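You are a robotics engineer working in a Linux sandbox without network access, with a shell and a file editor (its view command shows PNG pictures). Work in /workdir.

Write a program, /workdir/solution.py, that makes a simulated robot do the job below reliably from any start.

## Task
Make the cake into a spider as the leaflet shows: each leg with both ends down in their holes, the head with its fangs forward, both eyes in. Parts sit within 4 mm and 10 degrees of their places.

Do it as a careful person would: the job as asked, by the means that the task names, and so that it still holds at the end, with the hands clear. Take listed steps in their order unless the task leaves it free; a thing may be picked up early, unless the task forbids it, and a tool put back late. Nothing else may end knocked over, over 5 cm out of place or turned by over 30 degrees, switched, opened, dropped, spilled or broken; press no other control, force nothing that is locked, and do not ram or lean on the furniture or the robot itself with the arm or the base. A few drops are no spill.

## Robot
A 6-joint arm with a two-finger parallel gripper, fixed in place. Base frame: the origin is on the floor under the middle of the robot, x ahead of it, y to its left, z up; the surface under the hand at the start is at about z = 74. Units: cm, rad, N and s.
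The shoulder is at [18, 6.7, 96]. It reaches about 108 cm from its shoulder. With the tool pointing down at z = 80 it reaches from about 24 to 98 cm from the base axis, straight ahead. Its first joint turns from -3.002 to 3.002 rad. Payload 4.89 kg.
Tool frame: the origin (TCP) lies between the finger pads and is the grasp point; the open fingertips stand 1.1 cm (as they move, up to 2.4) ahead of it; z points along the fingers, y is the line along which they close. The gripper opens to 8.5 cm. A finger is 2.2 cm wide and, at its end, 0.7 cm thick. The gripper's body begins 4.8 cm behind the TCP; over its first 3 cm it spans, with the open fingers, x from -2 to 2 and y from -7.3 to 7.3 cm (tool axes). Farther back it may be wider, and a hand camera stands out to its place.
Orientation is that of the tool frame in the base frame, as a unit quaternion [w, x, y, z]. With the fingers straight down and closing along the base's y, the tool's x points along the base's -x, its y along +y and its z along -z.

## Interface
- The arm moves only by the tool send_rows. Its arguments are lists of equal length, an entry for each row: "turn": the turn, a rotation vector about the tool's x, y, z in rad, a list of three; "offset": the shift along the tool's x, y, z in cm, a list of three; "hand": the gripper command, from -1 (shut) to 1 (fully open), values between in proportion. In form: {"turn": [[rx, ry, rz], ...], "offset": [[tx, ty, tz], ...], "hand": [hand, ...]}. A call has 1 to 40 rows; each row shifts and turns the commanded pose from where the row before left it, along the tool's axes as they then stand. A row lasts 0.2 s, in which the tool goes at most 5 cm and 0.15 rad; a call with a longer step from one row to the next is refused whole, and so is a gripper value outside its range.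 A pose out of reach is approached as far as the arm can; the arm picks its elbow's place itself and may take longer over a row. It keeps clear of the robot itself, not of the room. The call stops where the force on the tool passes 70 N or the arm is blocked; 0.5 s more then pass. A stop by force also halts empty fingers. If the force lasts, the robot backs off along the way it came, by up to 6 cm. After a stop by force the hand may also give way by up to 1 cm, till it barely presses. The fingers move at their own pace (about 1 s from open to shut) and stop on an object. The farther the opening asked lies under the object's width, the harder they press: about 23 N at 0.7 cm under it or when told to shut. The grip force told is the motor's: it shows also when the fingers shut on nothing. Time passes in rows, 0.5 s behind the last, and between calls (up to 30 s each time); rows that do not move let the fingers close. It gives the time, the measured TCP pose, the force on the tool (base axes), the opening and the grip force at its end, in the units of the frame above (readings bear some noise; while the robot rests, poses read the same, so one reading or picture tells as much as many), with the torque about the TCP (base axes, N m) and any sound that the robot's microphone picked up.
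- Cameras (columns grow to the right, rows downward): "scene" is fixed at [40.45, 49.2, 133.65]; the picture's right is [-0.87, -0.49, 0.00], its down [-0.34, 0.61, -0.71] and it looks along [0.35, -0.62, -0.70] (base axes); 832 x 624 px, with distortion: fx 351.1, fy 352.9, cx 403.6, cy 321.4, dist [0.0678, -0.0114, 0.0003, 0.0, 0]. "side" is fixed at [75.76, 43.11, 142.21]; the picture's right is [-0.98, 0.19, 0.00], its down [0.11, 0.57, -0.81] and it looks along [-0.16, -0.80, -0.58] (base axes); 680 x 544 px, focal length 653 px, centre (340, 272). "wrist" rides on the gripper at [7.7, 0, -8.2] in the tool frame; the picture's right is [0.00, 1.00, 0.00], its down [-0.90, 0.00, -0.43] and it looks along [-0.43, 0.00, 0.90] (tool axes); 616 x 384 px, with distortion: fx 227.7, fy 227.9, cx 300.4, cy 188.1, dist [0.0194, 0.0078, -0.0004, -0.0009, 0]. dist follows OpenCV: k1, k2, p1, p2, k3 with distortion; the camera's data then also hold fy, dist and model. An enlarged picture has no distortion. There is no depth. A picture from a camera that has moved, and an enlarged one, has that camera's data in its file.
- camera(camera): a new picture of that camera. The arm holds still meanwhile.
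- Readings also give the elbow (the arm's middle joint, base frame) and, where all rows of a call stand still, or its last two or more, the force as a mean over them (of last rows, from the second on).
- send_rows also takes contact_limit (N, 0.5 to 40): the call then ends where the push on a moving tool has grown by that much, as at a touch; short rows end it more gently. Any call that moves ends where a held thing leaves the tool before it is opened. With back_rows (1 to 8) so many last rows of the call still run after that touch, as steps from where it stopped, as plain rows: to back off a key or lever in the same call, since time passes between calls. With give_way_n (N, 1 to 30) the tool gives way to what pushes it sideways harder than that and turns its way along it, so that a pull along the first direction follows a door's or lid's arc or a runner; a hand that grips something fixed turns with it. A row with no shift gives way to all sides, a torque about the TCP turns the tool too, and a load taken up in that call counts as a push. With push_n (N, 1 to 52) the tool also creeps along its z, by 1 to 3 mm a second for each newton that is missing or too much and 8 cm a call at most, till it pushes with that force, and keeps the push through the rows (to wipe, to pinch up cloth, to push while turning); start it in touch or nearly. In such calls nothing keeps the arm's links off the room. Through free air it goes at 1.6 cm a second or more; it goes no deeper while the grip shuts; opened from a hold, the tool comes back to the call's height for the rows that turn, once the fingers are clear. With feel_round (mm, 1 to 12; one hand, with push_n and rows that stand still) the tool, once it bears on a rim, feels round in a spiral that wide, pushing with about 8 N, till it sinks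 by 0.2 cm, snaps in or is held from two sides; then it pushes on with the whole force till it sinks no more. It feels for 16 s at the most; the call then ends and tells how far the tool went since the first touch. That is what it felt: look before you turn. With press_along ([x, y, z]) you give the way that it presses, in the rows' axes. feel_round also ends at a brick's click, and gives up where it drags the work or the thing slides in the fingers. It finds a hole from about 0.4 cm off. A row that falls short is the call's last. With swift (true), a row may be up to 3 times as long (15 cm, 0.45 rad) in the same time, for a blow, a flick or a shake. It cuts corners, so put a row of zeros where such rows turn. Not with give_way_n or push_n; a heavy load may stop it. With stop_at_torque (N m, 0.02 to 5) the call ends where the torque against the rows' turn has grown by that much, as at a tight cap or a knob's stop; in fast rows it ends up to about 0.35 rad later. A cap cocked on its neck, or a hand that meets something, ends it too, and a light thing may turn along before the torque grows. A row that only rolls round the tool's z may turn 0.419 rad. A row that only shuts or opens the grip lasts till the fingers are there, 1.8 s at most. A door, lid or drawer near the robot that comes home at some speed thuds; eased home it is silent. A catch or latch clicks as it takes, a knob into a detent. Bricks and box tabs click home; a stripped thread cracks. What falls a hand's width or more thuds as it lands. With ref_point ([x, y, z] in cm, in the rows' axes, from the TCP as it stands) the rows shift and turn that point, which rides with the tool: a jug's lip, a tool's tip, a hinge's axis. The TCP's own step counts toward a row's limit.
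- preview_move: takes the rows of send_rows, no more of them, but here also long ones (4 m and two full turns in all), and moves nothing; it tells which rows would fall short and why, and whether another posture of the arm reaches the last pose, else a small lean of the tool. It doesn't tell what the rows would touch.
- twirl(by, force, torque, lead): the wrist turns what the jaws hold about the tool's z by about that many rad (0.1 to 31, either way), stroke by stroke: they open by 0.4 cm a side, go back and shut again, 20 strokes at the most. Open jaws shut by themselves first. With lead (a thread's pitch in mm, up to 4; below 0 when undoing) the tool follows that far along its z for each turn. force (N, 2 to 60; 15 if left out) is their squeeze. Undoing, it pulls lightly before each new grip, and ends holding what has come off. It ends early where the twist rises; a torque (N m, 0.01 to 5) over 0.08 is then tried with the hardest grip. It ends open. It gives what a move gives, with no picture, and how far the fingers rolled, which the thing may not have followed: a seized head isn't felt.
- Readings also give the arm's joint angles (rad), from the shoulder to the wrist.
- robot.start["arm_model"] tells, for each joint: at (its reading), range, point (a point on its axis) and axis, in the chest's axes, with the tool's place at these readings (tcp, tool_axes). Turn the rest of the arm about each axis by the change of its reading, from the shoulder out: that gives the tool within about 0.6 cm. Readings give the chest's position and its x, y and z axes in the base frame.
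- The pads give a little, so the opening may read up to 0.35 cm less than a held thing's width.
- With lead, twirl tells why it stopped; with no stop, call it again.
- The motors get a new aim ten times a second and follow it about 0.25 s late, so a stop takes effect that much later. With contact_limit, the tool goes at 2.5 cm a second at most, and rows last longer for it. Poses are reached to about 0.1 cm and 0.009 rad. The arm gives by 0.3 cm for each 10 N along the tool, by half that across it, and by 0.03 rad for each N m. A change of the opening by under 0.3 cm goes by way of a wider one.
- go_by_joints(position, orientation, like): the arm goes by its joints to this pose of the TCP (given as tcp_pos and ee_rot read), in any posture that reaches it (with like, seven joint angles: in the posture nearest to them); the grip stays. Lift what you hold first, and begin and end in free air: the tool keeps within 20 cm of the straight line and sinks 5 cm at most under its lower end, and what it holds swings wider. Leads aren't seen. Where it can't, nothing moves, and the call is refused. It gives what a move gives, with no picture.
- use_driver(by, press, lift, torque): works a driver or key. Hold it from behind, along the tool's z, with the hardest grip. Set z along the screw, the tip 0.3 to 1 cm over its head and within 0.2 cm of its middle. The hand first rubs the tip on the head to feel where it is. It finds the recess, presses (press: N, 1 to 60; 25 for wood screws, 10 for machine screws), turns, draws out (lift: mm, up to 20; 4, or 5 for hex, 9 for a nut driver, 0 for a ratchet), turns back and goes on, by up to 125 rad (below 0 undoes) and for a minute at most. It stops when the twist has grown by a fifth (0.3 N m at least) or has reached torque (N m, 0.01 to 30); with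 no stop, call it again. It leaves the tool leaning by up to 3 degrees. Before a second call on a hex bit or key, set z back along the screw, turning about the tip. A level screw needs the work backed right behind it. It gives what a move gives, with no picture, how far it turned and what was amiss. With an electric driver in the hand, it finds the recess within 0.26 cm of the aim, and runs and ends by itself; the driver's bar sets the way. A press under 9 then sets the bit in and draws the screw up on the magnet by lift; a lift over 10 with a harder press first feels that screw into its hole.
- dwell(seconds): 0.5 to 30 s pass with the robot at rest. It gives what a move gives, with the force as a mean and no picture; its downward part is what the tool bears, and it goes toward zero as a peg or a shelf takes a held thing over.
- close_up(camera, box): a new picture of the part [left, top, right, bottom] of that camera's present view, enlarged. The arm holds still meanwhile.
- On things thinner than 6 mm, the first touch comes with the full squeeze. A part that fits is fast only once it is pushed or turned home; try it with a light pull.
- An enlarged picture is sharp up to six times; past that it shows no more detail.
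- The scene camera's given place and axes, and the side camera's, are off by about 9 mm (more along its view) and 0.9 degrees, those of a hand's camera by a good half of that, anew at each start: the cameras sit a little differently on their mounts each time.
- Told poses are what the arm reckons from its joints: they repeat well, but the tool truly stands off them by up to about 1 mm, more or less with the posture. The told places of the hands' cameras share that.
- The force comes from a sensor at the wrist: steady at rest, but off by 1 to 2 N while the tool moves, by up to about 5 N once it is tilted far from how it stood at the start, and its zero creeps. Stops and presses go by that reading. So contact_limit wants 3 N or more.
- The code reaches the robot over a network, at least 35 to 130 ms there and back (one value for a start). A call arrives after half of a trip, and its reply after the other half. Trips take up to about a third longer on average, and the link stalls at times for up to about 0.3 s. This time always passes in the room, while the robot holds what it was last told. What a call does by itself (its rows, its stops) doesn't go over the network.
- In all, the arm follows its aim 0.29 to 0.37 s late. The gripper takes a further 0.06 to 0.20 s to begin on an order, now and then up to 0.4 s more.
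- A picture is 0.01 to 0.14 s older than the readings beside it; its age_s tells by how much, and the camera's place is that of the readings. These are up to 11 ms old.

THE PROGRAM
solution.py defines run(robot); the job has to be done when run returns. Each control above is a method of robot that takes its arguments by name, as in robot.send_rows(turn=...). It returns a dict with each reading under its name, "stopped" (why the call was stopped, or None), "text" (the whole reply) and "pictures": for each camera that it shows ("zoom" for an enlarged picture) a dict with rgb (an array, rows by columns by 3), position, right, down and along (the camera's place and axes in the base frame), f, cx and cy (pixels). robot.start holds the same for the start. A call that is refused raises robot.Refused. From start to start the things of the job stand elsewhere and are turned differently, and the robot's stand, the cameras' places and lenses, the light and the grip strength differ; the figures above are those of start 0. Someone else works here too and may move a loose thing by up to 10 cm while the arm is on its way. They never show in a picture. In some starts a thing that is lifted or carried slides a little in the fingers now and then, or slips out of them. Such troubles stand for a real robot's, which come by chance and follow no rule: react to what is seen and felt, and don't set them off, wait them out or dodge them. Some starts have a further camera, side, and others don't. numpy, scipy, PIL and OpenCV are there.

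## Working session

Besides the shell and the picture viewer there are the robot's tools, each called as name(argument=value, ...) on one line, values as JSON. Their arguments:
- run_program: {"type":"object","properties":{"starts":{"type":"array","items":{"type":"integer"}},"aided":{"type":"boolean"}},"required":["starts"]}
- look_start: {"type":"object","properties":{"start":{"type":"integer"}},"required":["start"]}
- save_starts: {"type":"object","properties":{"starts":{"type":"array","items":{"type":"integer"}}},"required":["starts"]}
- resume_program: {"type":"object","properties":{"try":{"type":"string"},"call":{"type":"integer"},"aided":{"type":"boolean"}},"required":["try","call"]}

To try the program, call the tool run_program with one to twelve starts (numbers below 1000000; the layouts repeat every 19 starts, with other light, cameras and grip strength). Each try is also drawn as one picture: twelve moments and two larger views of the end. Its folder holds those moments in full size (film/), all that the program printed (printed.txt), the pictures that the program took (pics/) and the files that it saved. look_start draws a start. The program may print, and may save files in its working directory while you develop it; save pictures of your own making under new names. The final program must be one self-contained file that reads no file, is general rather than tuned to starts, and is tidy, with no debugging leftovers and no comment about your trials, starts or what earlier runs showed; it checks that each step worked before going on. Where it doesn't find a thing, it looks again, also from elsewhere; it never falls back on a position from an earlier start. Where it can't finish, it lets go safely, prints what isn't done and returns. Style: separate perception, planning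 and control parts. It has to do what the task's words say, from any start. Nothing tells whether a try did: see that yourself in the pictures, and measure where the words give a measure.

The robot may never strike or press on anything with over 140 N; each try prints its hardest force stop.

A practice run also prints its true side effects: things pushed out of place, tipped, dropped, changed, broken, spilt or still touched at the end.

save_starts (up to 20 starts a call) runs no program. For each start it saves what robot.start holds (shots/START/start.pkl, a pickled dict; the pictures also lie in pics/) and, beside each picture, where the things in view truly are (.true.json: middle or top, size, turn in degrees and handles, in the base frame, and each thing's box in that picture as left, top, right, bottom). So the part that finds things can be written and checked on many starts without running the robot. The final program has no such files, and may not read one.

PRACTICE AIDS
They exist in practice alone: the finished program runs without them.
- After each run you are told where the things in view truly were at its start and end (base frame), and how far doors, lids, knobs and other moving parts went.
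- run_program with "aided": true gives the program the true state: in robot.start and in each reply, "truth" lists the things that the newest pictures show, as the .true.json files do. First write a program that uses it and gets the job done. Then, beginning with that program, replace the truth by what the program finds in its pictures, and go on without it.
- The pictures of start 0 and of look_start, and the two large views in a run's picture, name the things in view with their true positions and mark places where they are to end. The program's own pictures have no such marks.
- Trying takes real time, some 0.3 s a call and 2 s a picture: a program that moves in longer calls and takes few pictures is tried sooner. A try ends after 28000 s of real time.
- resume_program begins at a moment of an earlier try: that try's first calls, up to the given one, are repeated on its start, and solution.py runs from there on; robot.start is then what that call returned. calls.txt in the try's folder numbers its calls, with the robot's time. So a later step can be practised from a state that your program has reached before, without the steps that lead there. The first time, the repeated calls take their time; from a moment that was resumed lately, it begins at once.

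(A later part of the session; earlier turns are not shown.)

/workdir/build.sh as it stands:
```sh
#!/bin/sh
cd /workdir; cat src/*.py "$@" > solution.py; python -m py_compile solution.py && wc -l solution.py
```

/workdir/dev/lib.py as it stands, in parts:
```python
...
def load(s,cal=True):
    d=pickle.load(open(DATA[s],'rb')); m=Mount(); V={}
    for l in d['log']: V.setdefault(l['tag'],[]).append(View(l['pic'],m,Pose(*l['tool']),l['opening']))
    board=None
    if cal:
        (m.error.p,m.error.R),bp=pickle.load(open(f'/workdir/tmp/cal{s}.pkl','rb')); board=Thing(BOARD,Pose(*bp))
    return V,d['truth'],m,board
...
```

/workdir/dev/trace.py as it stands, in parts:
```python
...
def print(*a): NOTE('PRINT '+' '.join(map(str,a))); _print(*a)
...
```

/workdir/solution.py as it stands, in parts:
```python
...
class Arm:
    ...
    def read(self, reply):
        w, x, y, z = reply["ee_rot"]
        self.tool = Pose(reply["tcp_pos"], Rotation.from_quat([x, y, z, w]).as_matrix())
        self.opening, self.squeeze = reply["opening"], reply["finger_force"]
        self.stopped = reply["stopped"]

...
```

```bash
cd /workdir && cat src/20_view.py src/30_find.py
```

```text
# =============================================================================
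# Perception: pictures, and fitting shapes to them
# =============================================================================

# For each colour of an edge: the weights of red, green and blue, and the least contrast that counts.
COLOURS = {"dark": ((-1, 0, 0), 4), "chocolate": ((-1, 0, 0), 9), "toe": ((-0.7, -0.7, -0.7), 35),
           "black": ((-0.7, -0.7, -0.7), 10), "white": ((-0.6, 0, 1.2), 6), "orange": ((1, 0, -1), 4),
           "dull": ((-1, 0, 1), 4), "green": ((-0.5, 1, -0.5), 4), "purple": ((0.2, -1, 0.8), 4), "wood": ((0, 1, 0), 4)}


class Thing:
    """A shape at a pose. `squash` is how the fingers deform it, in its own axes."""

    def __init__(self, shape, pose, squash=np.eye(3)):
        self.shape, self.pose, self.squash = shape, pose, squash

    @property
    def solids(self):
        return moved(self.pose, self.shape.solids)


class Mount:
    """How a camera truly sits, against where it is said to be."""

    def __init__(self):
        self.error = Pose()


class View:
    """A picture without distortion, with its camera's pose and the fingers masked."""

    def __init__(self, picture, mount, tool=None, opening=None):
        self.rgb, self.mount = picture["rgb"], mount
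        self.size = np.array(self.rgb.shape[1::-1])
        self.focal = np.array([picture["f"], picture.get("fy", picture["f"])])
        self.centre = np.array([picture["cx"], picture["cy"]]) - 0.5
        axes = np.column_stack([picture[key] for key in ("right", "down", "along")])
        self.told = Pose(picture["position"], turn(turn_vector(axes)))
        self.layers = {}
        self.clear = np.ones(self.rgb.shape[:2], np.uint8)
        if "dist" in picture:
            lens = np.array([[self.focal[0], 0, self.centre[0]], [0, self.focal[1], self.centre[1]], Z])
            self.rgb = cv2.undistort(self.rgb, lens, np.array(picture["dist"]))
            self.clear = cv2.undistort(255 * self.clear, lens, np.array(picture["dist"])) // 255
        if tool is not None:
            for part in moved(tool, finger_boxes(opening)):
                corners = self.project(part.pose @ (np.array(list(product((-1, 1), repeat=3))) * part.half))
                cv2.fillConvexPoly(self.clear, cv2.convexHull(np.int32(corners)), 0)

    @property
    def pose(self):
        return self.told @ self.mount.error

    def project(self, points):
        seen = self.pose.inverse() @ points
        return seen[..., :2] / np.maximum(seen[..., 2:], 0.1) * self.focal + self.centre

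    def ray(self, pixel):
        return unit(self.pose.R @ np.append((pixel - self.centre) / self.focal, 1))

    def scale(self, point):
        """Pixels per cm at this point."""
        return self.focal[0] / max((self.pose.inverse() @ point)[2], 0.1)

    def tolerance(self, point):
        """How far off an edge at this point may be and still be the one looked for."""
        return 0.05 + 0.6 / self.scale(point)

    def layer(self, colour):
        if colour not in self.layers:
            self.layers[colour] = cv2.GaussianBlur(self.rgb @ np.float32(COLOURS[colour][0]), (0, 0), 0.8)
        return self.layers[colour]

    def shows(self, points):
        return look_up(self.clear, self.project(points)) > 0


def look_up(image, pixels):
    """The image's values at these pixel positions, 0 outside it."""
    grid = np.float32(pixels).reshape(-1, pixels.shape[-2] if pixels.ndim > 2 else 1, 2)
    return cv2.remap(image, grid, None, cv2.INTER_LINEAR).reshape(pixels.shape[:-1] + image.shape[2:])


def edge_offsets(view, edge, reach):
    """How far along its normal each point has the picture's edge; nan where it has none."""
    start = view.project(edge.points)
    stride = (view.project(edge.points + 0.01 * edge.normals) - start) / 0.01
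    step = max(0.6 / norm(stride).mean(), reach / 14)
    count = max(int(reach / step), 3)
    shifts = np.arange(-count - 3, count + 4) * step
    pixels = np.clip(start[:, None] + shifts[:, None] * stride[:, None], 0, view.size - 1)
    falls = -4 * gaussian_filter1d(look_up(view.layer(edge.colour), pixels), 1.3, axis=1, order=1)
    falls[look_up(view.clear, pixels) == 0] = 0
    before, here, after = falls[:, 2:-4], falls[:, 3:-3], falls[:, 4:-2]
    nearness = np.exp(-np.linspace(-1, 1, 2 * count + 1) ** 2)
    strength = np.where((here >= before) & (here > after) & (here > COLOURS[edge.colour][1]), here * nearness, 0)
    best = np.arange(len(start)), strength.argmax(axis=1)
    bend = np.minimum(before[best] - 2 * here[best] + after[best], -1e-6)
    offsets = shifts[best[1] + 3] + 0.5 * step * (before[best] - after[best]) / bend
    return np.where(strength[best] > 0, offsets, np.nan)


def measure_edges(thing, view, reach, blockers):
    """Points, normals and offsets of those edges of the thing that the view should show."""
    unsquash = np.linalg.inv(thing.squash)
    eye = unsquash @ (thing.pose.inverse() @ view.pose.p)
    edges = [edge for edge in thing.shape.edges(eye) if reach <= edge.reach]
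    points, normals = np.vstack([e.points for e in edges]), np.vstack([e.normals for e in edges])
    colours = np.concatenate([[e.colour] * len(e.points) for e in edges])
    shown = ~Space(thing.shape.solids).hides(points + 0.1 * normals, eye, 0.5)
    points, normals = thing.pose @ (points @ thing.squash), unit(normals @ unsquash) @ thing.pose.R.T
    beside = points + 0.1 * normals
    shown &= view.shows(points)
    shown[shown] = ~Space(blockers).hides(beside[shown], view.pose.p)
    dim = shown & np.isin(colours, ("chocolate", "toe"))    # these are lost against other chocolate
    backdrop = Space(solid for solid in blockers if solid.dark)
    shown[dim] = ~backdrop.hides(beside[dim], 2 * beside[dim] - view.pose.p)
    offsets = np.full(len(points), np.nan)
    for colour in set(colours[shown]):
        group = shown & (colours == colour)
        offsets[group] = edge_offsets(view, Edge(points[group], normals[group], colour), reach)
    return points[shown], normals[shown], offsets[shown]


def leverage(pose, points, normals):
    """How far each of the six nudges of a pose moves the points along their normals."""
    return np.hstack([normals @ pose.R, np.cross(points - pose.p, normals) @ pose.R])


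def fit(thing, views, spread, reaches, blockers=(), mount_spread=None, axes=None):
    """Moves the thing till its edges lie on those of the pictures.

    `spread` says how far its pose may be off along and about its own axes, or these
    `axes`; `reaches` how far each round searches. With `mount_spread`, the camera's mount
    is corrected too. Gives the share of the edge points that were found where they belong.
    """
    mount, guess = views[0].mount, thing.pose
    stiffness = np.diag(np.concatenate([spread, [1e-6] * 6 if mount_spread is None else mount_spread]) ** -2.0)
    if axes is not None:
        change = np.kron(np.eye(4), axes.T @ guess.R)
        stiffness = change.T @ stiffness @ change
    for reach in reaches:
        rows, offsets = [], []
        for view in views:
            points, normals, found = measure_edges(thing, view, reach, blockers)
            rows.append(np.hstack([leverage(thing.pose, points, normals), -leverage(view.pose, points, normals)]))
            offsets.append(found)
        rows, offsets = np.vstack(rows), np.concatenate(offsets)
        expected, found = len(offsets), ~np.isnan(offsets)
        rows, offsets = rows[found], offsets[found]
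        astray = np.concatenate([guess.step_to(thing.pose), np.zeros(6)])
        step = np.zeros(12)
        for width in reach * np.array([0.6, 0.4, 0.3, 0.2, 0.2, 0.2]):
            weights = 1 / (1 + ((rows @ step - offsets) / width) ** 2) / max(reach / 3, 0.08) ** 2
            step = np.linalg.solve((rows.T * weights) @ rows + stiffness,
                                   (rows.T * weights) @ offsets - stiffness @ astray)
        thing.pose = thing.pose.nudged(step[:6])
        mount.error = mount.error.nudged(step[6:])
    tolerance = np.mean([view.tolerance(thing.pose.p) for view in views])
    return np.sum(np.abs(rows @ step - offsets) < tolerance) / max(expected, 20)


def level(shift, heading):
    """The spread of a thing that stands upright at a known height."""
    return np.array([shift, shift, 0.02, 0.001, 0.001, heading])


def from_above(view, image, middle, half, cell):
    """The image as it falls on a level square round `middle`; rows run along y."""
    steps = np.arange(-half, half + cell / 2, cell)
    grid = middle + steps[None, :, None] * X + steps[:, None, None] * Y
    return look_up(image * view.clear, view.project(grid)), grid


def match_oblong(chart, grid, half_x, half_y, margin):
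    """Pose and score of the rectangle that best has high values inside and low ones round it."""
    cell = grid[0, 1, 0] - grid[0, 0, 0]
    steps = cell * np.arange(-(count := int((np.hypot(half_x, half_y) + margin) / cell)), count + 1)
    plane = steps[None, :, None] * X + steps[:, None, None] * Y
    best = (None, -np.inf)
    for heading in np.pi * spaced(45):
        out = (np.abs(plane @ turn(heading * Z))[..., :2] - (half_x, half_y)).max(axis=-1)
        inside, around = out < 0, (out >= 0) & (out < margin)
        stencil = np.float32(inside / inside.sum() - around / around.sum())
        scores = cv2.filter2D(chart, -1, stencil, borderType=cv2.BORDER_CONSTANT)
        if scores.max() > best[1]:
            best = (Pose.upright(grid[np.unravel_index(scores.argmax(), scores.shape)], heading), scores.max())
    return best


def spot_board(view, middle):
    """The board's rough pose, facing the robot, and how well the orange slab matches."""
    red, _, blue = np.float32(view.rgb).transpose(2, 0, 1)
    orange = np.clip(((red - blue) / (red + blue + 30) - 0.45) / 0.12, -1, 1)
    orange[red < 70] = 0
    slab_height = TABLE_HEIGHT + BOARD.height + BOARD.slab_middle[2]
    chart, grid = from_above(view, orange, np.append(middle[:2], slab_height), 60, 0.6)
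    slab, score = match_oblong(chart, grid, *BOARD.slab_half, 2.5)
    if slab.R[:, 0] @ slab.p > 0:
        slab = slab @ Pose.upright(0 * Z, np.pi)
    return slab @ Pose(-BOARD.slab_middle), score


def tint(view, colour):
    """An image, in ratios of brightness, in which things of this colour stand out."""
    red, green, blue = np.log(np.float32(view.rgb) + 10).transpose(2, 0, 1)
    if colour == "green":
        return np.maximum(green - np.maximum(red, blue), 0.05)
    if colour == "purple":
        return np.maximum(np.minimum(blue, red + 0.5) - green, 0.15)
    return np.minimum(green, blue) if colour == "white" else -red


def disc(diameter):
    return cv2.getStructuringElement(cv2.MORPH_ELLIPSE, (round(diameter) | 1,) * 2)


def round_spots(view, shape, near):
    """Rays to round spots with the shape's colour and size, each with its roundness."""
    shrink = min(1.0, 10 / (shape.radius * view.scale(near)))
    radius = shrink * shape.radius * view.scale(near)
    image = cv2.resize(tint(view, shape.colour), None, fx=shrink, fy=shrink, interpolation=cv2.INTER_AREA)
    image = cv2.morphologyEx(image, cv2.MORPH_CLOSE, disc({EYE: 1.3, HEAD: 0.8}.get(shape, 0.3) * radius))
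    image = cv2.morphologyEx(image, cv2.MORPH_OPEN, disc(0.8 * radius))
    slopes = np.gradient(cv2.GaussianBlur(image, (0, 0), 0.15 * radius))
    softening = np.hypot(*slopes) + 0.25 / radius
    offsets = np.mgrid[-16:17, -16:17] + 1e-6
    ring = np.exp(-((np.hypot(*offsets) / radius - 1.05) / 0.25) ** 2)
    roundness = -sum(cv2.filter2D(slope / softening, -1, offset / np.hypot(*offsets) * ring / ring.sum())
                     for slope, offset in zip(slopes, offsets))
    roundness *= np.clip((image - np.median(image)) / (0.25 if isinstance(shape, LegShape) else 0.55), 0, 1)
    peaks = np.argwhere((roundness == cv2.dilate(roundness, disc(2 * radius))) & (roundness > 0.35))
    pixels = (peaks[:, ::-1] + 0.5) / shrink - 0.5
    return [(view.ray(pixel), roundness[tuple(peak)]) for peak, pixel in zip(peaks, pixels)
            if view.clear[int(pixel[1]), int(pixel[0])]]


def crossing(origins, rays):
    """The point nearest to all rays, and its distance from each."""
    across = np.eye(3) - rays[:, :, None] * rays[:, None, :]
    point = np.linalg.solve(across.sum(axis=0) + 1e-9 * np.eye(3), np.einsum("nij,nj->i", across, origins))
    return point, norm(np.cross(point - origins, rays))


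def sightings(shape, views, targets):
    """Places over the table where several views agree on a spot like the shape, best first."""
    spots = [(index, *spot) for index, (view, near) in enumerate(zip(views, targets))
             for spot in round_spots(view, shape, near)]
    if not spots:
        return []
    sources, rays, roundness = (np.array(column) for column in zip(*spots))
    origins = np.array([views[index].pose.p for index in sources])
    slack = 0.35 + 0.15 * shape.radius
    groups = []
    for pair in map(list, combinations(range(len(spots)), 2)):
        if sources[pair[0]] != sources[pair[1]] and angle_between(*rays[pair]) > 0.12:
            point, misses = crossing(origins[pair], rays[pair])
            if misses.max() < slack and 0 < point[2] - TABLE_HEIGHT < 12.5:
                members = np.flatnonzero(norm(np.cross(point - origins, rays)) < 1.5 * slack)
                groups.append((np.sum(roundness[members] - 0.3), members))
    found, used = [], set()
    for score, members in sorted(groups, key=lambda group: -group[0]):
        if used.isdisjoint(members):
            used.update(members)
            found.append((crossing(origins[members], rays[members])[0], score))
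    return found


def mark_scores(shape, centres, rotations, views):
    """How well the shape's marks meet small spots of their colour, for each centre and rotation."""
    scores = np.zeros(len(rotations))
    for view, mark in product(views, shape.marks):
        key = (mark.colour, "spots")
        if key not in view.layers:
            scale = view.scale(centres[0])
            spots = cv2.morphologyEx(cv2.GaussianBlur(tint(view, mark.colour), (0, 0), 1.0),
                                     cv2.MORPH_TOPHAT, disc(1.5 * scale))
            view.layers[key] = (cv2.GaussianBlur(np.minimum(spots, 1.2), (0, 0), 0.2 * scale) - 0.15) * view.clear
        facing = rotations @ mark.facing @ unit(view.pose.p - centres[0]) + 1 - norm(mark.facing)
        scores += np.clip(3 * facing, 0, 1) * look_up(view.layers[key], view.project(centres + rotations @ mark.point))
    lowest = centres[:, 2] + (rotations[:, 2] @ shape.tips.T).min(axis=1)
    return scores - 10 * np.maximum(TABLE_HEIGHT - 0.3 - lowest, 0)


def likely_poses(shape, centre, views, tilts):
    """Two unlike poses near this centre, with a tilt in this range, in which the marks best meet the views."""
    chance = np.random.default_rng(0)
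    doubt = np.array([0.5, 0.5, 1.0] if shape is HEAD else [0.01] * 3)    # the head is as dark as its shadow
    angles = chance.uniform((0, tilts[0], 0), (2 * np.pi, tilts[1], 2 * np.pi), (10000 if shape is HEAD else 4000, 3))
    turns, shifts = Rotation.from_euler("ZYZ", angles), chance.normal(size=angles.shape)
    for wobble in (0.12, 0.08, 0.04, 0.0):
        scores = mark_scores(shape, centre + doubt * shifts, turns.as_matrix(), views) - 0.1 * norm(shifts) ** 2
        kept = np.repeat(np.argsort(-scores)[:200], 10 if wobble else 1)
        turns = Rotation.from_rotvec(chance.normal(0, wobble, (len(kept), 3))) * turns[kept]
        shifts = shifts[kept] + chance.normal(0, 2 * wobble, (len(kept), 3))
    poses = [Pose(*pair) for pair in zip(centre + doubt * shifts, turns.as_matrix())]
    marks = np.array([pose @ [mark.point for mark in shape.marks] for pose in poses])
    unlike = np.flatnonzero(norm(marks - marks[0]).max(axis=1) > 0.8)
    return [poses[index] for index in (0, *unlike[:1])]


def recognise(shape, centre, views, blockers=()):
    """The pose, turned any way, in which the shape best fits the views; and how well."""
    fits = []
    for tilts in ((0, 0.3), (0.3, 1.1), (1.1, 2.4), (2.7, np.pi)):
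        for pose in likely_poses(shape, centre, views, tilts):
            thing = Thing(shape, pose)
            fits.append((thing, fit(thing, views, [0.5] * 3 + [0.3] * 3, (0.6, 0.4, 0.3, 0.2, 0.15), blockers)))
            if fits[-1][1] > 0.9:
                return fits[-1]
    return max(fits, key=lambda pair: pair[1])


def spot_stand(views, middle, others):
    """The topper stand near `middle`, or None: a pale oblong that is none of the other solids."""
    total, count = 0, 0
    for view in views:
        red, green, blue = np.log(np.float32(view.rgb) + 10).transpose(2, 0, 1)
        warm = red - blue > 0.25
        pale = np.clip(green - np.median(green[warm]), 0, 0.4) / 0.4 * warm * (red - green < 0.45)
        chart, grid = from_above(view, pale, np.append(middle[:2], TABLE_HEIGHT + STAND.height), 36, 0.3)
        total, count = total + chart, count + view.shows(grid)
    chart = total / np.maximum(count, 1)
    chart[Space(others).distance(grid.reshape(-1, 3)).reshape(chart.shape) < 0.8] = 0
    pose, score = match_oblong(np.float32(chart), grid, *STAND.half, 1.2)
    stand = Thing(STAND, pose)
    return stand if score > 0.3 and fit(stand, views, level(1.0, 0.1), (1.0, 0.5, 0.3), others) > 0.5 else None


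def is_bare(view, spot, part):
    """Whether the view shows one plain surface, but for this part, all round the spot of the table."""
    if "hue" not in view.layers:
        smooth = np.log(cv2.GaussianBlur(np.float32(view.rgb), (0, 0), 0.2 * view.scale(spot)) + 10)
        view.layers["hue"] = smooth[..., 0] - smooth[..., 2]
    chart, grid = from_above(view, view.layers["hue"], spot, 5, 0.3)
    aside = norm(np.cross(part.pose.p - view.pose.p, unit(grid - view.pose.p)))
    inside = (norm(grid - spot) < 5) & (aside > norm(part.shape.tips).max() + 0.7)
    return inside.any() and view.shows(grid[inside]).all() and np.ptp(chart[inside]) < 0.25


Match = namedtuple("Match", "pose quality score travel")


def frame_round(part, place=None):
    """Middle and radius of a picture that shows the part, and its place too."""
    ends = np.vstack([0 * Z, part.shape.tips])
    points = part.pose @ ends if place is None else np.vstack([part.pose @ ends, place @ part.shape.tips])
    middle = (points.min(axis=0) + points.max(axis=0)) / 2
    return middle, max(norm(points - middle).max(), part.shape.radius) + 1.5


def knee_slide(leg, view, way):
    """How far along `way` a held leg's knee shows from where it was expected; None if it does not show."""
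    image = cv2.GaussianBlur(tint(view, leg.shape.colour), (0, 0), 1.0)
    patch = np.float32(image > image.min() + 0.05)
    face = np.vstack([radius * bearing(2 * np.pi * spaced(16)) for radius in (0.3, 0.5, 0.62)])
    slides = np.arange(-30, 50) * 0.05
    points = leg.pose.p + slides[:, None, None] * way + face @ axes_round(view.pose.p - leg.pose.p).T
    cover = look_up(patch, view.project(points)).mean(axis=1)
    best = np.argmax(cover - 0.15 * np.abs(slides))
    return slides[best] if cover[best] > 0.5 else None


def fit_in_hand(part, view, tool, blockers, closely):
    """Fits a held part, which may have slid between the pads and swung about the line through them.

    The part is only taken to have moved where the picture clearly says so; small moves
    count only when looking `closely`, which needs a plain background.
    """
    across, expected = tool.R[:, 1], part.pose
    axes = axes_round(Z - across * across[2], np.cross(across, Z))
    ends = np.vstack([0 * Z, part.shape.tips])
    slides, swings = (0, -0.4, 0.4, -0.8, 0.8, 1.3), (0, -0.1, 0.1, -0.2, 0.2, -0.35, 0.35, -0.55, 0.55)
    if isinstance(part.shape, LegShape) and (slid := knee_slide(part, view, axes[:, 2])) is not None:
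        expected, slides = expected.shifted(slid * (abs(slid) > 0.2) * axes[:, 2]), (0,)

    def attempt(slide, swing):
        part.pose = Pose(expected.p + slide * axes[:, 2], turn(swing * across) @ expected.R)
        fit(part, [view], [0.06, 0.1, 0.15, 0.03, 0.06, 0.03], (0.4, 0.3, 0.2, 0.12), blockers, axes=axes)
        offsets = measure_edges(part, view, 0.12, blockers)[2]
        found = np.sum(np.abs(offsets) < view.tolerance(part.pose.p))
        travel = norm(part.pose @ ends - expected @ ends).max()
        return Match(part.pose, found / max(len(offsets), 20), found - 3 * travel, travel)

    best = near = attempt(0, 0)
    if near.quality < (0.85 if closely else 0.55):
        far = max((attempt(*guess) for guess in product(slides, swings)), key=lambda match: match.score)
        if far.score > 1.1 * near.score + 6:
            best = far
    clear = best.quality > 0.5 and (best is not near or closely and best.travel > 0.3)
    part.pose = best.pose if clear or closely and best.quality > 0.8 else expected
    return best.quality
```

```bash
cd /workdir && cat src/35_scene.py; cat dev/trace.py
```

```text
# A place for a part: its pose is given in the frame of the thing that carries it.
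Seat = namedtuple("Seat", "label shape carrier pose")


def leaflet_seats():
    """The places of all parts, in the order of the leaflet."""
    seats = []
    for leg in (SHORT_LEG, LONG_LEG):
        for heading in BOARD.leg_headings[leg.name]:
            side = "left" if heading > 0 else "right"
            end = "front" if abs(heading) < np.pi / 2 else "rear"
            pose = Pose.upright(0 * Z, heading) @ Pose(BOARD.hip_radius * X - leg.hip)
            seats.append(Seat(f"{end} {side} {leg.name}", leg, "board", pose))
    seats.append(Seat("head", HEAD, "board", Pose(BOARD.slot - HEAD.bottom * Z)))
    for side, socket in zip(("left", "right"), HEAD.sockets):
        seats.append(Seat(f"{side} eye", EYE, "head", Pose(socket - EYE.bottom * Z)))
    return seats


def misfit(shape, pose, place):
    """Distance and angle between a part and its place; an eye may spin freely."""
    step = place.step_to(pose)
    return norm(step[:3]), angle_between(pose.R[:, 2], place.R[:, 2]) if shape is EYE else norm(step[3:])


class Scene:
    """What is known to be on the table."""

    def __init__(self, board):
        self.board = board
        self.seats = leaflet_seats()
        self.fitted = {}
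        self.loose = []
        self.blocks = []
        self.stand = None
        self.table_height = board.pose.p[2] - BOARD.height
        self.table = box((-300, -300, 0), (300, 300, self.table_height))
        self.station = board.pose @ Pose(-BOARD.height * Z)
        leaflet = Solid(Pose((-26.0, -4.0, 13.0), turn(-0.63 * Y)), np.array([1.0, 28.0, 18.0]))
        self.leaflet = moved(self.station, [leaflet, box((-60, -32, 0), (-25, 24, 14))])

    def carrier(self, seat):
        return self.board if seat.carrier == "board" else self.fitted[seat.carrier]

    def place(self, seat):
        return self.carrier(seat).pose @ seat.pose

    def open_seats(self, shape=None):
        return [seat for seat in self.seats if seat.label not in self.fitted and shape in (None, seat.shape)]

    def sits(self, seat, part):
        distance, angle = misfit(seat.shape, part.pose, self.place(seat))
        return distance < 0.35 and angle < 0.15

    def unfit(self, seat):
        """Counts the seat as open again, and the seats on its part too."""
        for other in self.seats:
            if seat.label in (other.label, other.carrier) and other.label in self.fitted:
                self.loose.append(self.fitted.pop(other.label))

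    def note_fitted(self, seat, part):
        if part in self.loose:
            self.loose.remove(part)
        self.fitted[seat.label] = part

    def move_board(self, pose):
        """Sets the board's pose, and takes along what is fitted to it."""
        change = pose @ self.board.pose.inverse()
        for thing in (self.board, *self.fitted.values()):
            thing.pose = change @ thing.pose

    def solids(self, *without):
        things = (self.board, self.stand, *self.fitted.values(), *self.loose, *self.blocks)
        return [solid for thing in things if thing is not None and thing not in without for solid in thing.solids]

    def room(self, point, *without):
        """Everything near this point that the hand must keep off."""
        near = [solid for solid in self.solids(*without) if norm(solid.pose.p - point) < 36 + norm(solid.half)]
        return Space([*near, *self.leaflet, self.table])

    def roomy_spots(self, part):
        """Places round the cake that are far from all known things and near the robot; the best first."""
        spots = self.station @ np.array(list(product(range(-20, 14, 3), range(-32, 53, 3), [0.0])))
        room = Space(self.solids(part) + self.leaflet).distance(spots)
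        order = np.argsort(0.3 * np.maximum(norm(spots[:, :2]) - 72, 0) - np.minimum(room, 11))
        return [spots[index] for index in order if room[index] > 5]

    def may_hold_part(self, point):
        """False inside the cake, on the leaflet and at a part that is already fitted."""
        return (Space(self.board.solids + self.leaflet).distance(point[None])[0] > 0.3
                and (self.station.inverse() @ point)[0] > -26
                and all(norm(point - part.pose.p) > 1.2 * part.shape.radius for part in self.fitted.values()))

    def stands(self, part):
        """Whether the part is upright: a leg in a pair of holes, another part on the table."""
        return part.pose.tilt < 0.09 and abs(part.pose.p[2] - self.table_height - part.shape.standing) < 0.35

    def rests(self, part):
        """Whether something could be holding the part up."""
        support = Space([*self.solids(part), self.table])
        gaps = support.distance(part.pose @ np.vstack([0 * Z, part.shape.tips]))
        return self.stands(part) or min(gaps[0] - part.shape.radius, *gaps[1:]) < 1.0

    def set_straight(self, part):
        """Takes the noise out of a standing part's pose, and notes the drying block under a leg."""
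        if self.stands(part):
            height = self.table_height + part.shape.standing
            part.pose = Pose.upright(np.append(part.pose.p[:2], height), part.pose.heading)
            if isinstance(part.shape, LegShape) and norm(part.pose.p - self.board.pose.p) > 15:
                pose = part.pose @ Pose(part.shape.hip)
                self.blocks = [block for block in self.blocks if norm(block.pose.p - pose.p) > 3]
                self.blocks.append(Thing(BLOCK, pose))
        elif part.shape is EYE:
            part.pose = Pose(part.pose.p, axes_round(part.pose.R[:, 2], Z + 1e-3 * X))

    def take_stock(self, views, targets, false_leads):
        """Finds the loose parts, the drying blocks and the stand in views of the whole table."""
        known, self.loose = self.loose, []
        for shape in (SHORT_LEG, LONG_LEG, HEAD, EYE):
            if shape is HEAD:
                self.stand = spot_stand(views, self.station @ (25 * Y), self.solids(self.stand))
            wanted = len(self.open_seats(shape))
            earlier = [part for part in known if part.shape is shape]
            ranked = []
            for rank, part in self.candidates(shape, earlier, views, targets) if wanted else ():
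                ranked.append((rank - 0.3 * sum(norm(part.pose.p - lead) < 2 for lead in false_leads), part))
                if sum(rank > 1.2 for rank, _ in ranked) == wanted:
                    break
            for rank, part in sorted(ranked, key=lambda pair: -pair[0])[:wanted]:
                if rank > 0.55:
                    self.set_straight(part)
                    self.loose.append(part)

    def candidates(self, shape, earlier, views, targets):
        """Things that may be parts of this shape, each with a rank."""
        def showing(point):
            return [view for view in views if view.shows(point[None])[0]]

        taken, blockers = [], self.solids(self.stand)
        for part in earlier:
            again, near = Thing(shape, part.pose), showing(part.pose.p)
            quality = fit(again, near, [0.3] * 3 + [0.05] * 3, (0.5, 0.3, 0.15), blockers) if near else 0.6
            if quality > 0.55:
                taken.append(again.pose.p)
                yield quality + 0.5 * bool(near), again
        for point, score in sightings(shape, views, targets)[:14]:
            if self.may_hold_part(point) and all(norm(point - other) > 1.5 * shape.radius for other in taken):
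                part, quality = recognise(shape, point, showing(point) or views, blockers)
                if self.may_hold_part(part.pose.p) and self.rests(part):
                    taken.append(part.pose.p)
                    yield quality + 0.5 * min(score, 1.0), part

# ---- dev tracing
import pickle, time, sys
LOG=dict(views=[],fits=[],sends=[]); TR={'truth':[],'t':0}
_look=HandCamera.look
def look(self,target,radius):
    rb=self.robot
    class R:
        def close_up(s,**k):
            r=rb.close_up(**k); TR['truth']=r.get('truth',[]); TR['pic']={k:v for k,v in r['pictures']['zoom'].items() if k!='rgb'}; return r
    self.robot=R()
    try: v=_look(self,target,radius)
    finally: self.robot=rb
    v.index=len(LOG['views']); v.truth=TR['truth']
    LOG['views'].append(dict(pic=TR['pic'],tool=(self.arm.tool.p,self.arm.tool.R),opening=self.arm.opening,truth=TR['truth'],call=len(LOG['sends'])+len(LOG['views'])+1,who=sys._getframe(1).f_code.co_name))
    return v
HandCamera.look=look
_fit=fit
def fit(thing,views,spread,reaches,blockers=(),mount_spread=None,**kw):
    p0=thing.pose; q=_fit(thing,views,spread,reaches,blockers,mount_spread,**kw); who=sys._getframe(1).f_code.co_name
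    if who not in('recognise','attempt','candidates'):
        m=views[0].mount.error
        LOG['fits'].append(dict(who=who,shape=thing.shape.name,views=[getattr(v,'index',-1) for v in views],prior=(p0.p,p0.R),pose=(thing.pose.p,thing.pose.R),squash=thing.squash,q=q,spread=spread,reaches=reaches,mount=(m.p,m.R),blockers=[(b.pose.p,b.pose.R,b.half,b.radius,b.fillet,b.dark) for b in blockers]))
        d=p0.step_to(thing.pose)
        NOTE(f"  fit {who} {thing.shape.name} v{getattr(views[0],'index',-1)} q={q:.2f} d={np.round(d[:3],2)} r={np.round(np.degrees(d[3:]),1)}")
    return q
_fih=fit_in_hand
def fit_in_hand(thing,view,tool,blockers,closely):
    p0=thing.pose; q=_fih(thing,view,tool,blockers,closely); m=view.mount.error
    LOG['fits'].append(dict(who='fit_in_hand',shape=thing.shape.name,views=[view.index],prior=(p0.p,p0.R),pose=(thing.pose.p,thing.pose.R),squash=thing.squash,q=q,spread=None,reaches=(.12,),mount=(m.p,m.R),blockers=[(b.pose.p,b.pose.R,b.half,b.radius,b.fillet,b.dark) for b in blockers]))
    d=p0.step_to(thing.pose)
    NOTE(f"  held {thing.shape.name} v{view.index} q={q:.2f} d={np.round(d[:3],2)} r={np.round(np.degrees(d[3:]),1)} z={thing.pose.p[2]:.2f}")
    return q
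LINES=[]
def NOTE(s): LINES.append(s)
_send=Arm.send
def send(self,steps,**o):
    rb=self.robot
    class R:
        Refused=rb.Refused
        def send_rows(s,**k):
            r=rb.send_rows(**k); TR['t']=r['t']; TR['f']=r['ft_force']; LOG['sends'].append(dict(t=r['t'],tcp=r['tcp_pos'],f=r['ft_force'],stopped=r['stopped'],opening=r['opening'],squeeze=r['finger_force'],text=r['text'] if 'sound' in r['text'] or 'heard' in r['text'] else ''))
            if r['stopped']: NOTE(f"  STOP call {len(LOG['sends'])+len(LOG['views'])} {r['stopped'][:90]} f={r['ft_force']} sq={r['finger_force']}")
            if r.get('sound'): NOTE(f"  SOUND {r['sound']}")
            return r
    self.robot=R()
    try: return _send(self,steps,**o)
    finally: self.robot=rb
Arm.send=send
def wrap(cls,name,fmt):
    f=getattr(cls,name)
    def g(self,*a,**k):
        r=f(self,*a,**k); NOTE(fmt(self,r,*a,**k)); return r
    setattr(cls,name,g)
wrap(Arm,"creep",lambda s,r,goal,*a,**k:f"  creep{a} left={np.round(s.tool.p-goal.p,2)} rot={np.degrees(norm(s.tool.step_to(goal)[3:])):.1f} f={TR['f']} sq={s.squeeze}")
wrap(Arm,'set_opening',lambda s,r,o:f"  opening {o:.2f} -> {s.opening} sq={s.squeeze} f={TR.get('f')}")
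wrap(Arm,'mean_squeeze',lambda s,r:f"  mean squeeze {r:.2f}")
wrap(Fitter,'lower',lambda s,r,seat,c,stir:f"  lower drop={s.plan_landing(c.pose@seat.pose)[1]:.1f} stir={stir} ok={r} off={np.round(s.part.pose.p-(c.pose@seat.pose).p,2)}")
wrap(Lookout,'survey',lambda s,r:"survey: "+'; '.join(f"{p.shape.name} {np.round(p.pose.p,1)} t{np.degrees(p.pose.tilt):.0f}" for p in s.scene.loose)+f" stand={s.scene.stand is not None}")
wrap(Lookout,'inspect',lambda s,r,p:f"inspect: {p.shape.name} {np.round(p.pose.p,2)} t{np.degrees(p.pose.tilt):.0f}")
_tr=Fitter.transfer
def transfer(self,part,seat,plan):
    NOTE(f"== {seat.label} t={TR['t']} call={len(LOG['sends'])+len(LOG['views'])} from {np.round(part.pose.p,1)} lean={np.degrees(angle_between(plan.tool.R[:,2],-Z)):.0f}")
    return _tr(self,part,seat,plan)
Fitter.transfer=transfer
_sh=Fitter.shift
def shift(self,part,hold,rest):
    NOTE(f"== shift {part.shape.name} t={TR['t']} call={len(LOG['sends'])+len(LOG['views'])} from {np.round(part.pose.p,1)} to {np.round(rest.p,1)} tilt {np.degrees(rest.tilt):.0f} lean={np.degrees(angle_between((rest@hold.tool).R[:,2],-Z)):.0f}")
    return _sh(self,part,hold,rest)
Fitter.shift=shift
_bare=is_bare
def is_bare(view,spot,radius):
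    r=_bare(view,spot,radius)
    if LOG['views'][view.index]['who']!='survey': NOTE(f"NOTE bare v{view.index} {np.round(spot)} {r}")
    return r
_print=print
def print(*a): NOTE('PRINT '+' '.join(map(str,a))); _print(*a)
_run=run
def run(robot):
    np.set_printoptions(suppress=True,linewidth=200)
    try: _run(robot)
    finally:
        NOTE(f"end t={TR['t']} cpu={time.process_time():.0f}")
        open('trace.txt','w').write('\n'.join(LINES)+'\n'); pickle.dump(LOG,open('log.pkl','wb'))
```

```bash
cd /workdir && python - <<'E'
import pickle,glob,numpy as np
s=pickle.load(open(sorted(glob.glob('shots/*/start.pkl'))[0],'rb'))
print(np.round(s['arm_model']['range'],2))
E
cat dev/ed.py; cat dev/t_plan2.py | head -50; grep -n "cannot be set" -B25 -A6 runs/036_start55/trace.txt | cut -c1-170 | head -60
```

```text
[[-2.97  2.97]
 [-1.66  1.95]
 [ 0.    0.  ]
 [ 0.03  2.86]
 [-1.15  4.76]
 [-2.97  2.97]
 [-3.05  3.05]]
def sub(f,a,b,n=1):
    f='/workdir/'+f; s=open(f).read(); assert s.count(a)>=1,(f,a); open(f,'w').write(s.replace(a,b) if n==0 else s.replace(a,b,n))
def between(f,a,b,new):
    """replace from marker a up to (not including) marker b; b=None: to the end"""
    f='/workdir/'+f; s=open(f).read(); i=s.index(a); j=len(s) if b is None else s.index(b,i+1); open(f,'w').write(s[:i]+new+s[j:])
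exec(open('/workdir/dev/lib.py').read())
rng=np.random.default_rng(int(sys.argv[1]))
def scene_of(s):
    V,T,m,b=load(s); vs=V['board'][:1]+V['survey']; K=Kinematics(pickle.load(open(f'shots/{s}/start.pkl','rb')))
    sc=Scene(b); sc.take_stock(vs,targets(vs),[]); return K,sc,vs
def rest(shape,tilt,spot):
    R=turn(rng.uniform(0,7)*Z)@turn(tilt*X)@turn(rng.uniform(0,7)*Z)
    d=1000-Space(moved(Pose(R=R),shape.solids)).distance(-1000*Z[None])[0]; return Pose(spot+d*Z,R)
if __name__=='__main__':
 for s in ([13,0],[14,3])[int(sys.argv[1])]:
    K,sc,vs=scene_of(s); sc.loose=[]
    for seat in sc.seats:
        if seat.shape in(HEAD,EYE) and seat.label!='left eye':
          for tilt in ((1.45,np.pi) if seat.shape is HEAD else (1.72,)):
            out=[]
            for k in range(2):
                while True:
                    spot=sc.station@(rng.uniform(-18,17),rng.uniform(13,52),0)
                    if Space(sc.solids()+sc.leaflet).distance(spot[None]+Z)[0]>seat.shape.radius+1.5: break
                part=Thing(seat.shape,rest(seat.shape,tilt,spot)); sc.set_straight(part); sc.loose=[part]; t0=time.time(); txt=''
                for n in range(5):
                    pl=Planner(K,sc,part); h=pl.direct(part.pose,sc.place(seat)); d=lambda t:round(np.degrees(angle_between(t.R[:,2],-Z)))
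                    if h: txt+=f'D{d(part.pose@h.tool)}/{d(h.tool)}'; break
                    lk=Lookout.__new__(Lookout); lk.scene=sc; lk.overview=vs
                    for j,q in enumerate(lk.free_spots(part)[:8]):
                        if dt:=pl.detour(q,sc.place(seat)): txt+=f'#{j}{np.round(q[:2]).astype(int)}'; break
                    if dt is None: txt+=f'NONE{np.round(sc.station.inverse()@spot)[:2]}'; break
                    txt+=f's{d(part.pose@dt[0].tool)}/{d(dt[1]@dt[0].tool)}t{np.degrees(dt[1].tilt):.0f} '; part.pose=dt[1]; sc.set_straight(part)
                out.append(txt+(f'({time.time()-t0:.0f}s)' if time.time()-t0>3 else '')); sc.loose=[]
            print(s,seat.label,round(np.degrees(tilt)),' | '.join(out),flush=True)
        sc.fitted[seat.label]=Thing(seat.shape,sc.place(seat))
65-  mean squeeze 0.36
66-  held short leg v34 q=0.93 d=[0. 0. 0.] r=[0. 0. 0.] z=86.22
67-  held short leg v35 q=0.95 d=[0. 0. 0.] r=[0. 0. 0.] z=96.36
68-  fit watch_place cake board v35 q=0.86 d=[-0.04 -0.03  0.  ] r=[0.  0.  0.1]
69-  held short leg v36 q=0.95 d=[-0.   -0.05  0.03] r=[-0.1  0.2 -0.3] z=87.24
70-  fit watch_place cake board v36 q=0.93 d=[-0.    0.01  0.01] r=[-0.  0.  0.]
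71-  creep(0.3, 4.0) left=[-0.04  0.01  0.04] rot=0.4 f=[0.3, -0.9, -0.2] sq=0.4
72-  creep(0.2, 4.0, 0.0) left=[-0.05  0.01  0.04] rot=0.4 f=[0.7, -0.7, 0.4] sq=0.8
73-  held short leg v37 q=0.89 d=[0. 0. 0.] r=[0. 0. 0.] z=83.67
74-  fit watch_place cake board v37 q=0.84 d=[ 0.02 -0.01  0.01] r=[-0.  0.  0.]
75-  lower drop=0.0 stir=0.0 ok=True off=[-0.04  0.01 -0.05]
76-  opening 2.66 -> 2.64 sq=0.1 f=[0.1, -0.9, -0.2]
77-  fit review cake board v38 q=0.91 d=[-0.    0.01  0.01] r=[0.  0.  0.2]
78-  fit review short leg v38 q=0.87 d=[-0.11 -0.05  0.11] r=[ 0.4 -0.3 -0.9]
79-  fit review short leg v38 q=0.96 d=[-0.06 -0.04  0.05] r=[ 0.2 -0.2 -0.4]
80-  fit review short leg v38 q=0.91 d=[ 0.   -0.03 -0.02] r=[ 0.   0.5 -0.7]
81-  fit review short leg v38 q=0.94 d=[ 0.02 -0.03 -0.01] r=[-0.   0.4  0.7]
82-== rear left long leg t=246.3 call=131 from [ 48.7 -68.3  84.8] lean=26
83-  opening 2.66 -> 2.64 sq=0.1 f=[0.2, 0.0, 0.0]
84-  fit confirm long leg v41 q=0.93 d=[-0.02 -0.09  0.  ] r=[-0.2 -0.  -0.9]
85-  creep(0.5, 4.0) left=[-0.06  0.01  0.04] rot=0.6 f=[0.8, 0.8, 0.0] sq=0.1
86-  creep(0.3, 4.0) left=[ 0.    0.04 -0.03] rot=0.4 f=[0.8, 0.5, 0.3] sq=0.0
87-  opening 1.58 -> 1.59 sq=0.8 f=[0.5, 0.8, 0.3]
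88-  mean squeeze 0.64
89-  held long leg v42 q=0.93 d=[0. 0. 0.] r=[0. 0. 0.] z=87.37
90:PRINT rear left long leg: the long leg cannot be set in as it is held
91-  held long leg v43 q=0.92 d=[-0.   -0.02  0.01] r=[ 0.5  0.5 -0.4] z=88.32
92-  creep(0.1, 4.0) left=[0.01 0.03 0.05] rot=0.1 f=[0.6, 1.0, 0.0] sq=1.0
93-  opening 2.66 -> 2.68 sq=0.1 f=[0.5, 1.1, 0.1]
94-  fit spot_stand topper stand v44 q=0.97 d=[-0.21  0.09  0.02] r=[0.  0.  1.9]
95-survey: long leg [ 79.1 -17.6  84.8] t0; long leg [ 42.6 -75.7  84.8] t0; long leg [ 88.3 -14.6  84.8] t0; long leg [ 48.7 -68.3  84.8] t0; head [ 31.6 -70.5  76.4] t4
96-== rear left long leg t=310.1 call=173 from [ 48.7 -68.3  84.8] lean=26
```

```bash
cd /workdir && ./build.sh && python - <<'E'
import ast,re,collections
src=open('solution.py').read()
t=ast.parse(src)
names=collections.Counter(re.findall(r'[A-Za-z_][A-Za-z_0-9]*',src))
for n in ast.walk(t):
    if isinstance(n,(ast.FunctionDef,ast.ClassDef)) and names[n.name]<2: print('unused def',n.name)
    if isinstance(n,ast.Name) and isinstance(n.ctx,ast.Store) and names[n.id]<2: print('unused name',n.id,n.lineno)
    if isinstance(n,ast.Attribute) and isinstance(n.ctx,ast.Store) and names[n.attr]<2: print('unused attr',n.attr,n.lineno)
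    if isinstance(n,ast.alias) and names[n.asname or n.name]<2: print('unused import',n.name)
    if isinstance(n,ast.FunctionDef):
        body=ast.get_source_segment(src,n)
        for a in n.args.args:
            if len(re.findall(r'\b'+a.arg+r'\b',body))<2 and a.arg!='self': print('unused arg',n.name,a.arg)
E
awk 'length>120 {print FNR": "$0}' solution.py
```

```text
1803 solution.py
unused def __matmul__
297:         self.solids = [ball(0 * Z, self.radius), *chocolate(*(rod(a, b, self.thickness) for a, b in self.bones), *collar)]
409:            "dull": ((-1, 0, 1), 4), "green": ((-0.5, 1, -0.5), 4), "purple": ((0.2, -1, 0.8), 4), "wood": ((0, 1, 0), 4)}
1067:                 for heading, lean, (height, bite, offset, cost) in product(headings, (*leans, 2.2, -2.2, np.pi), depths)]
```

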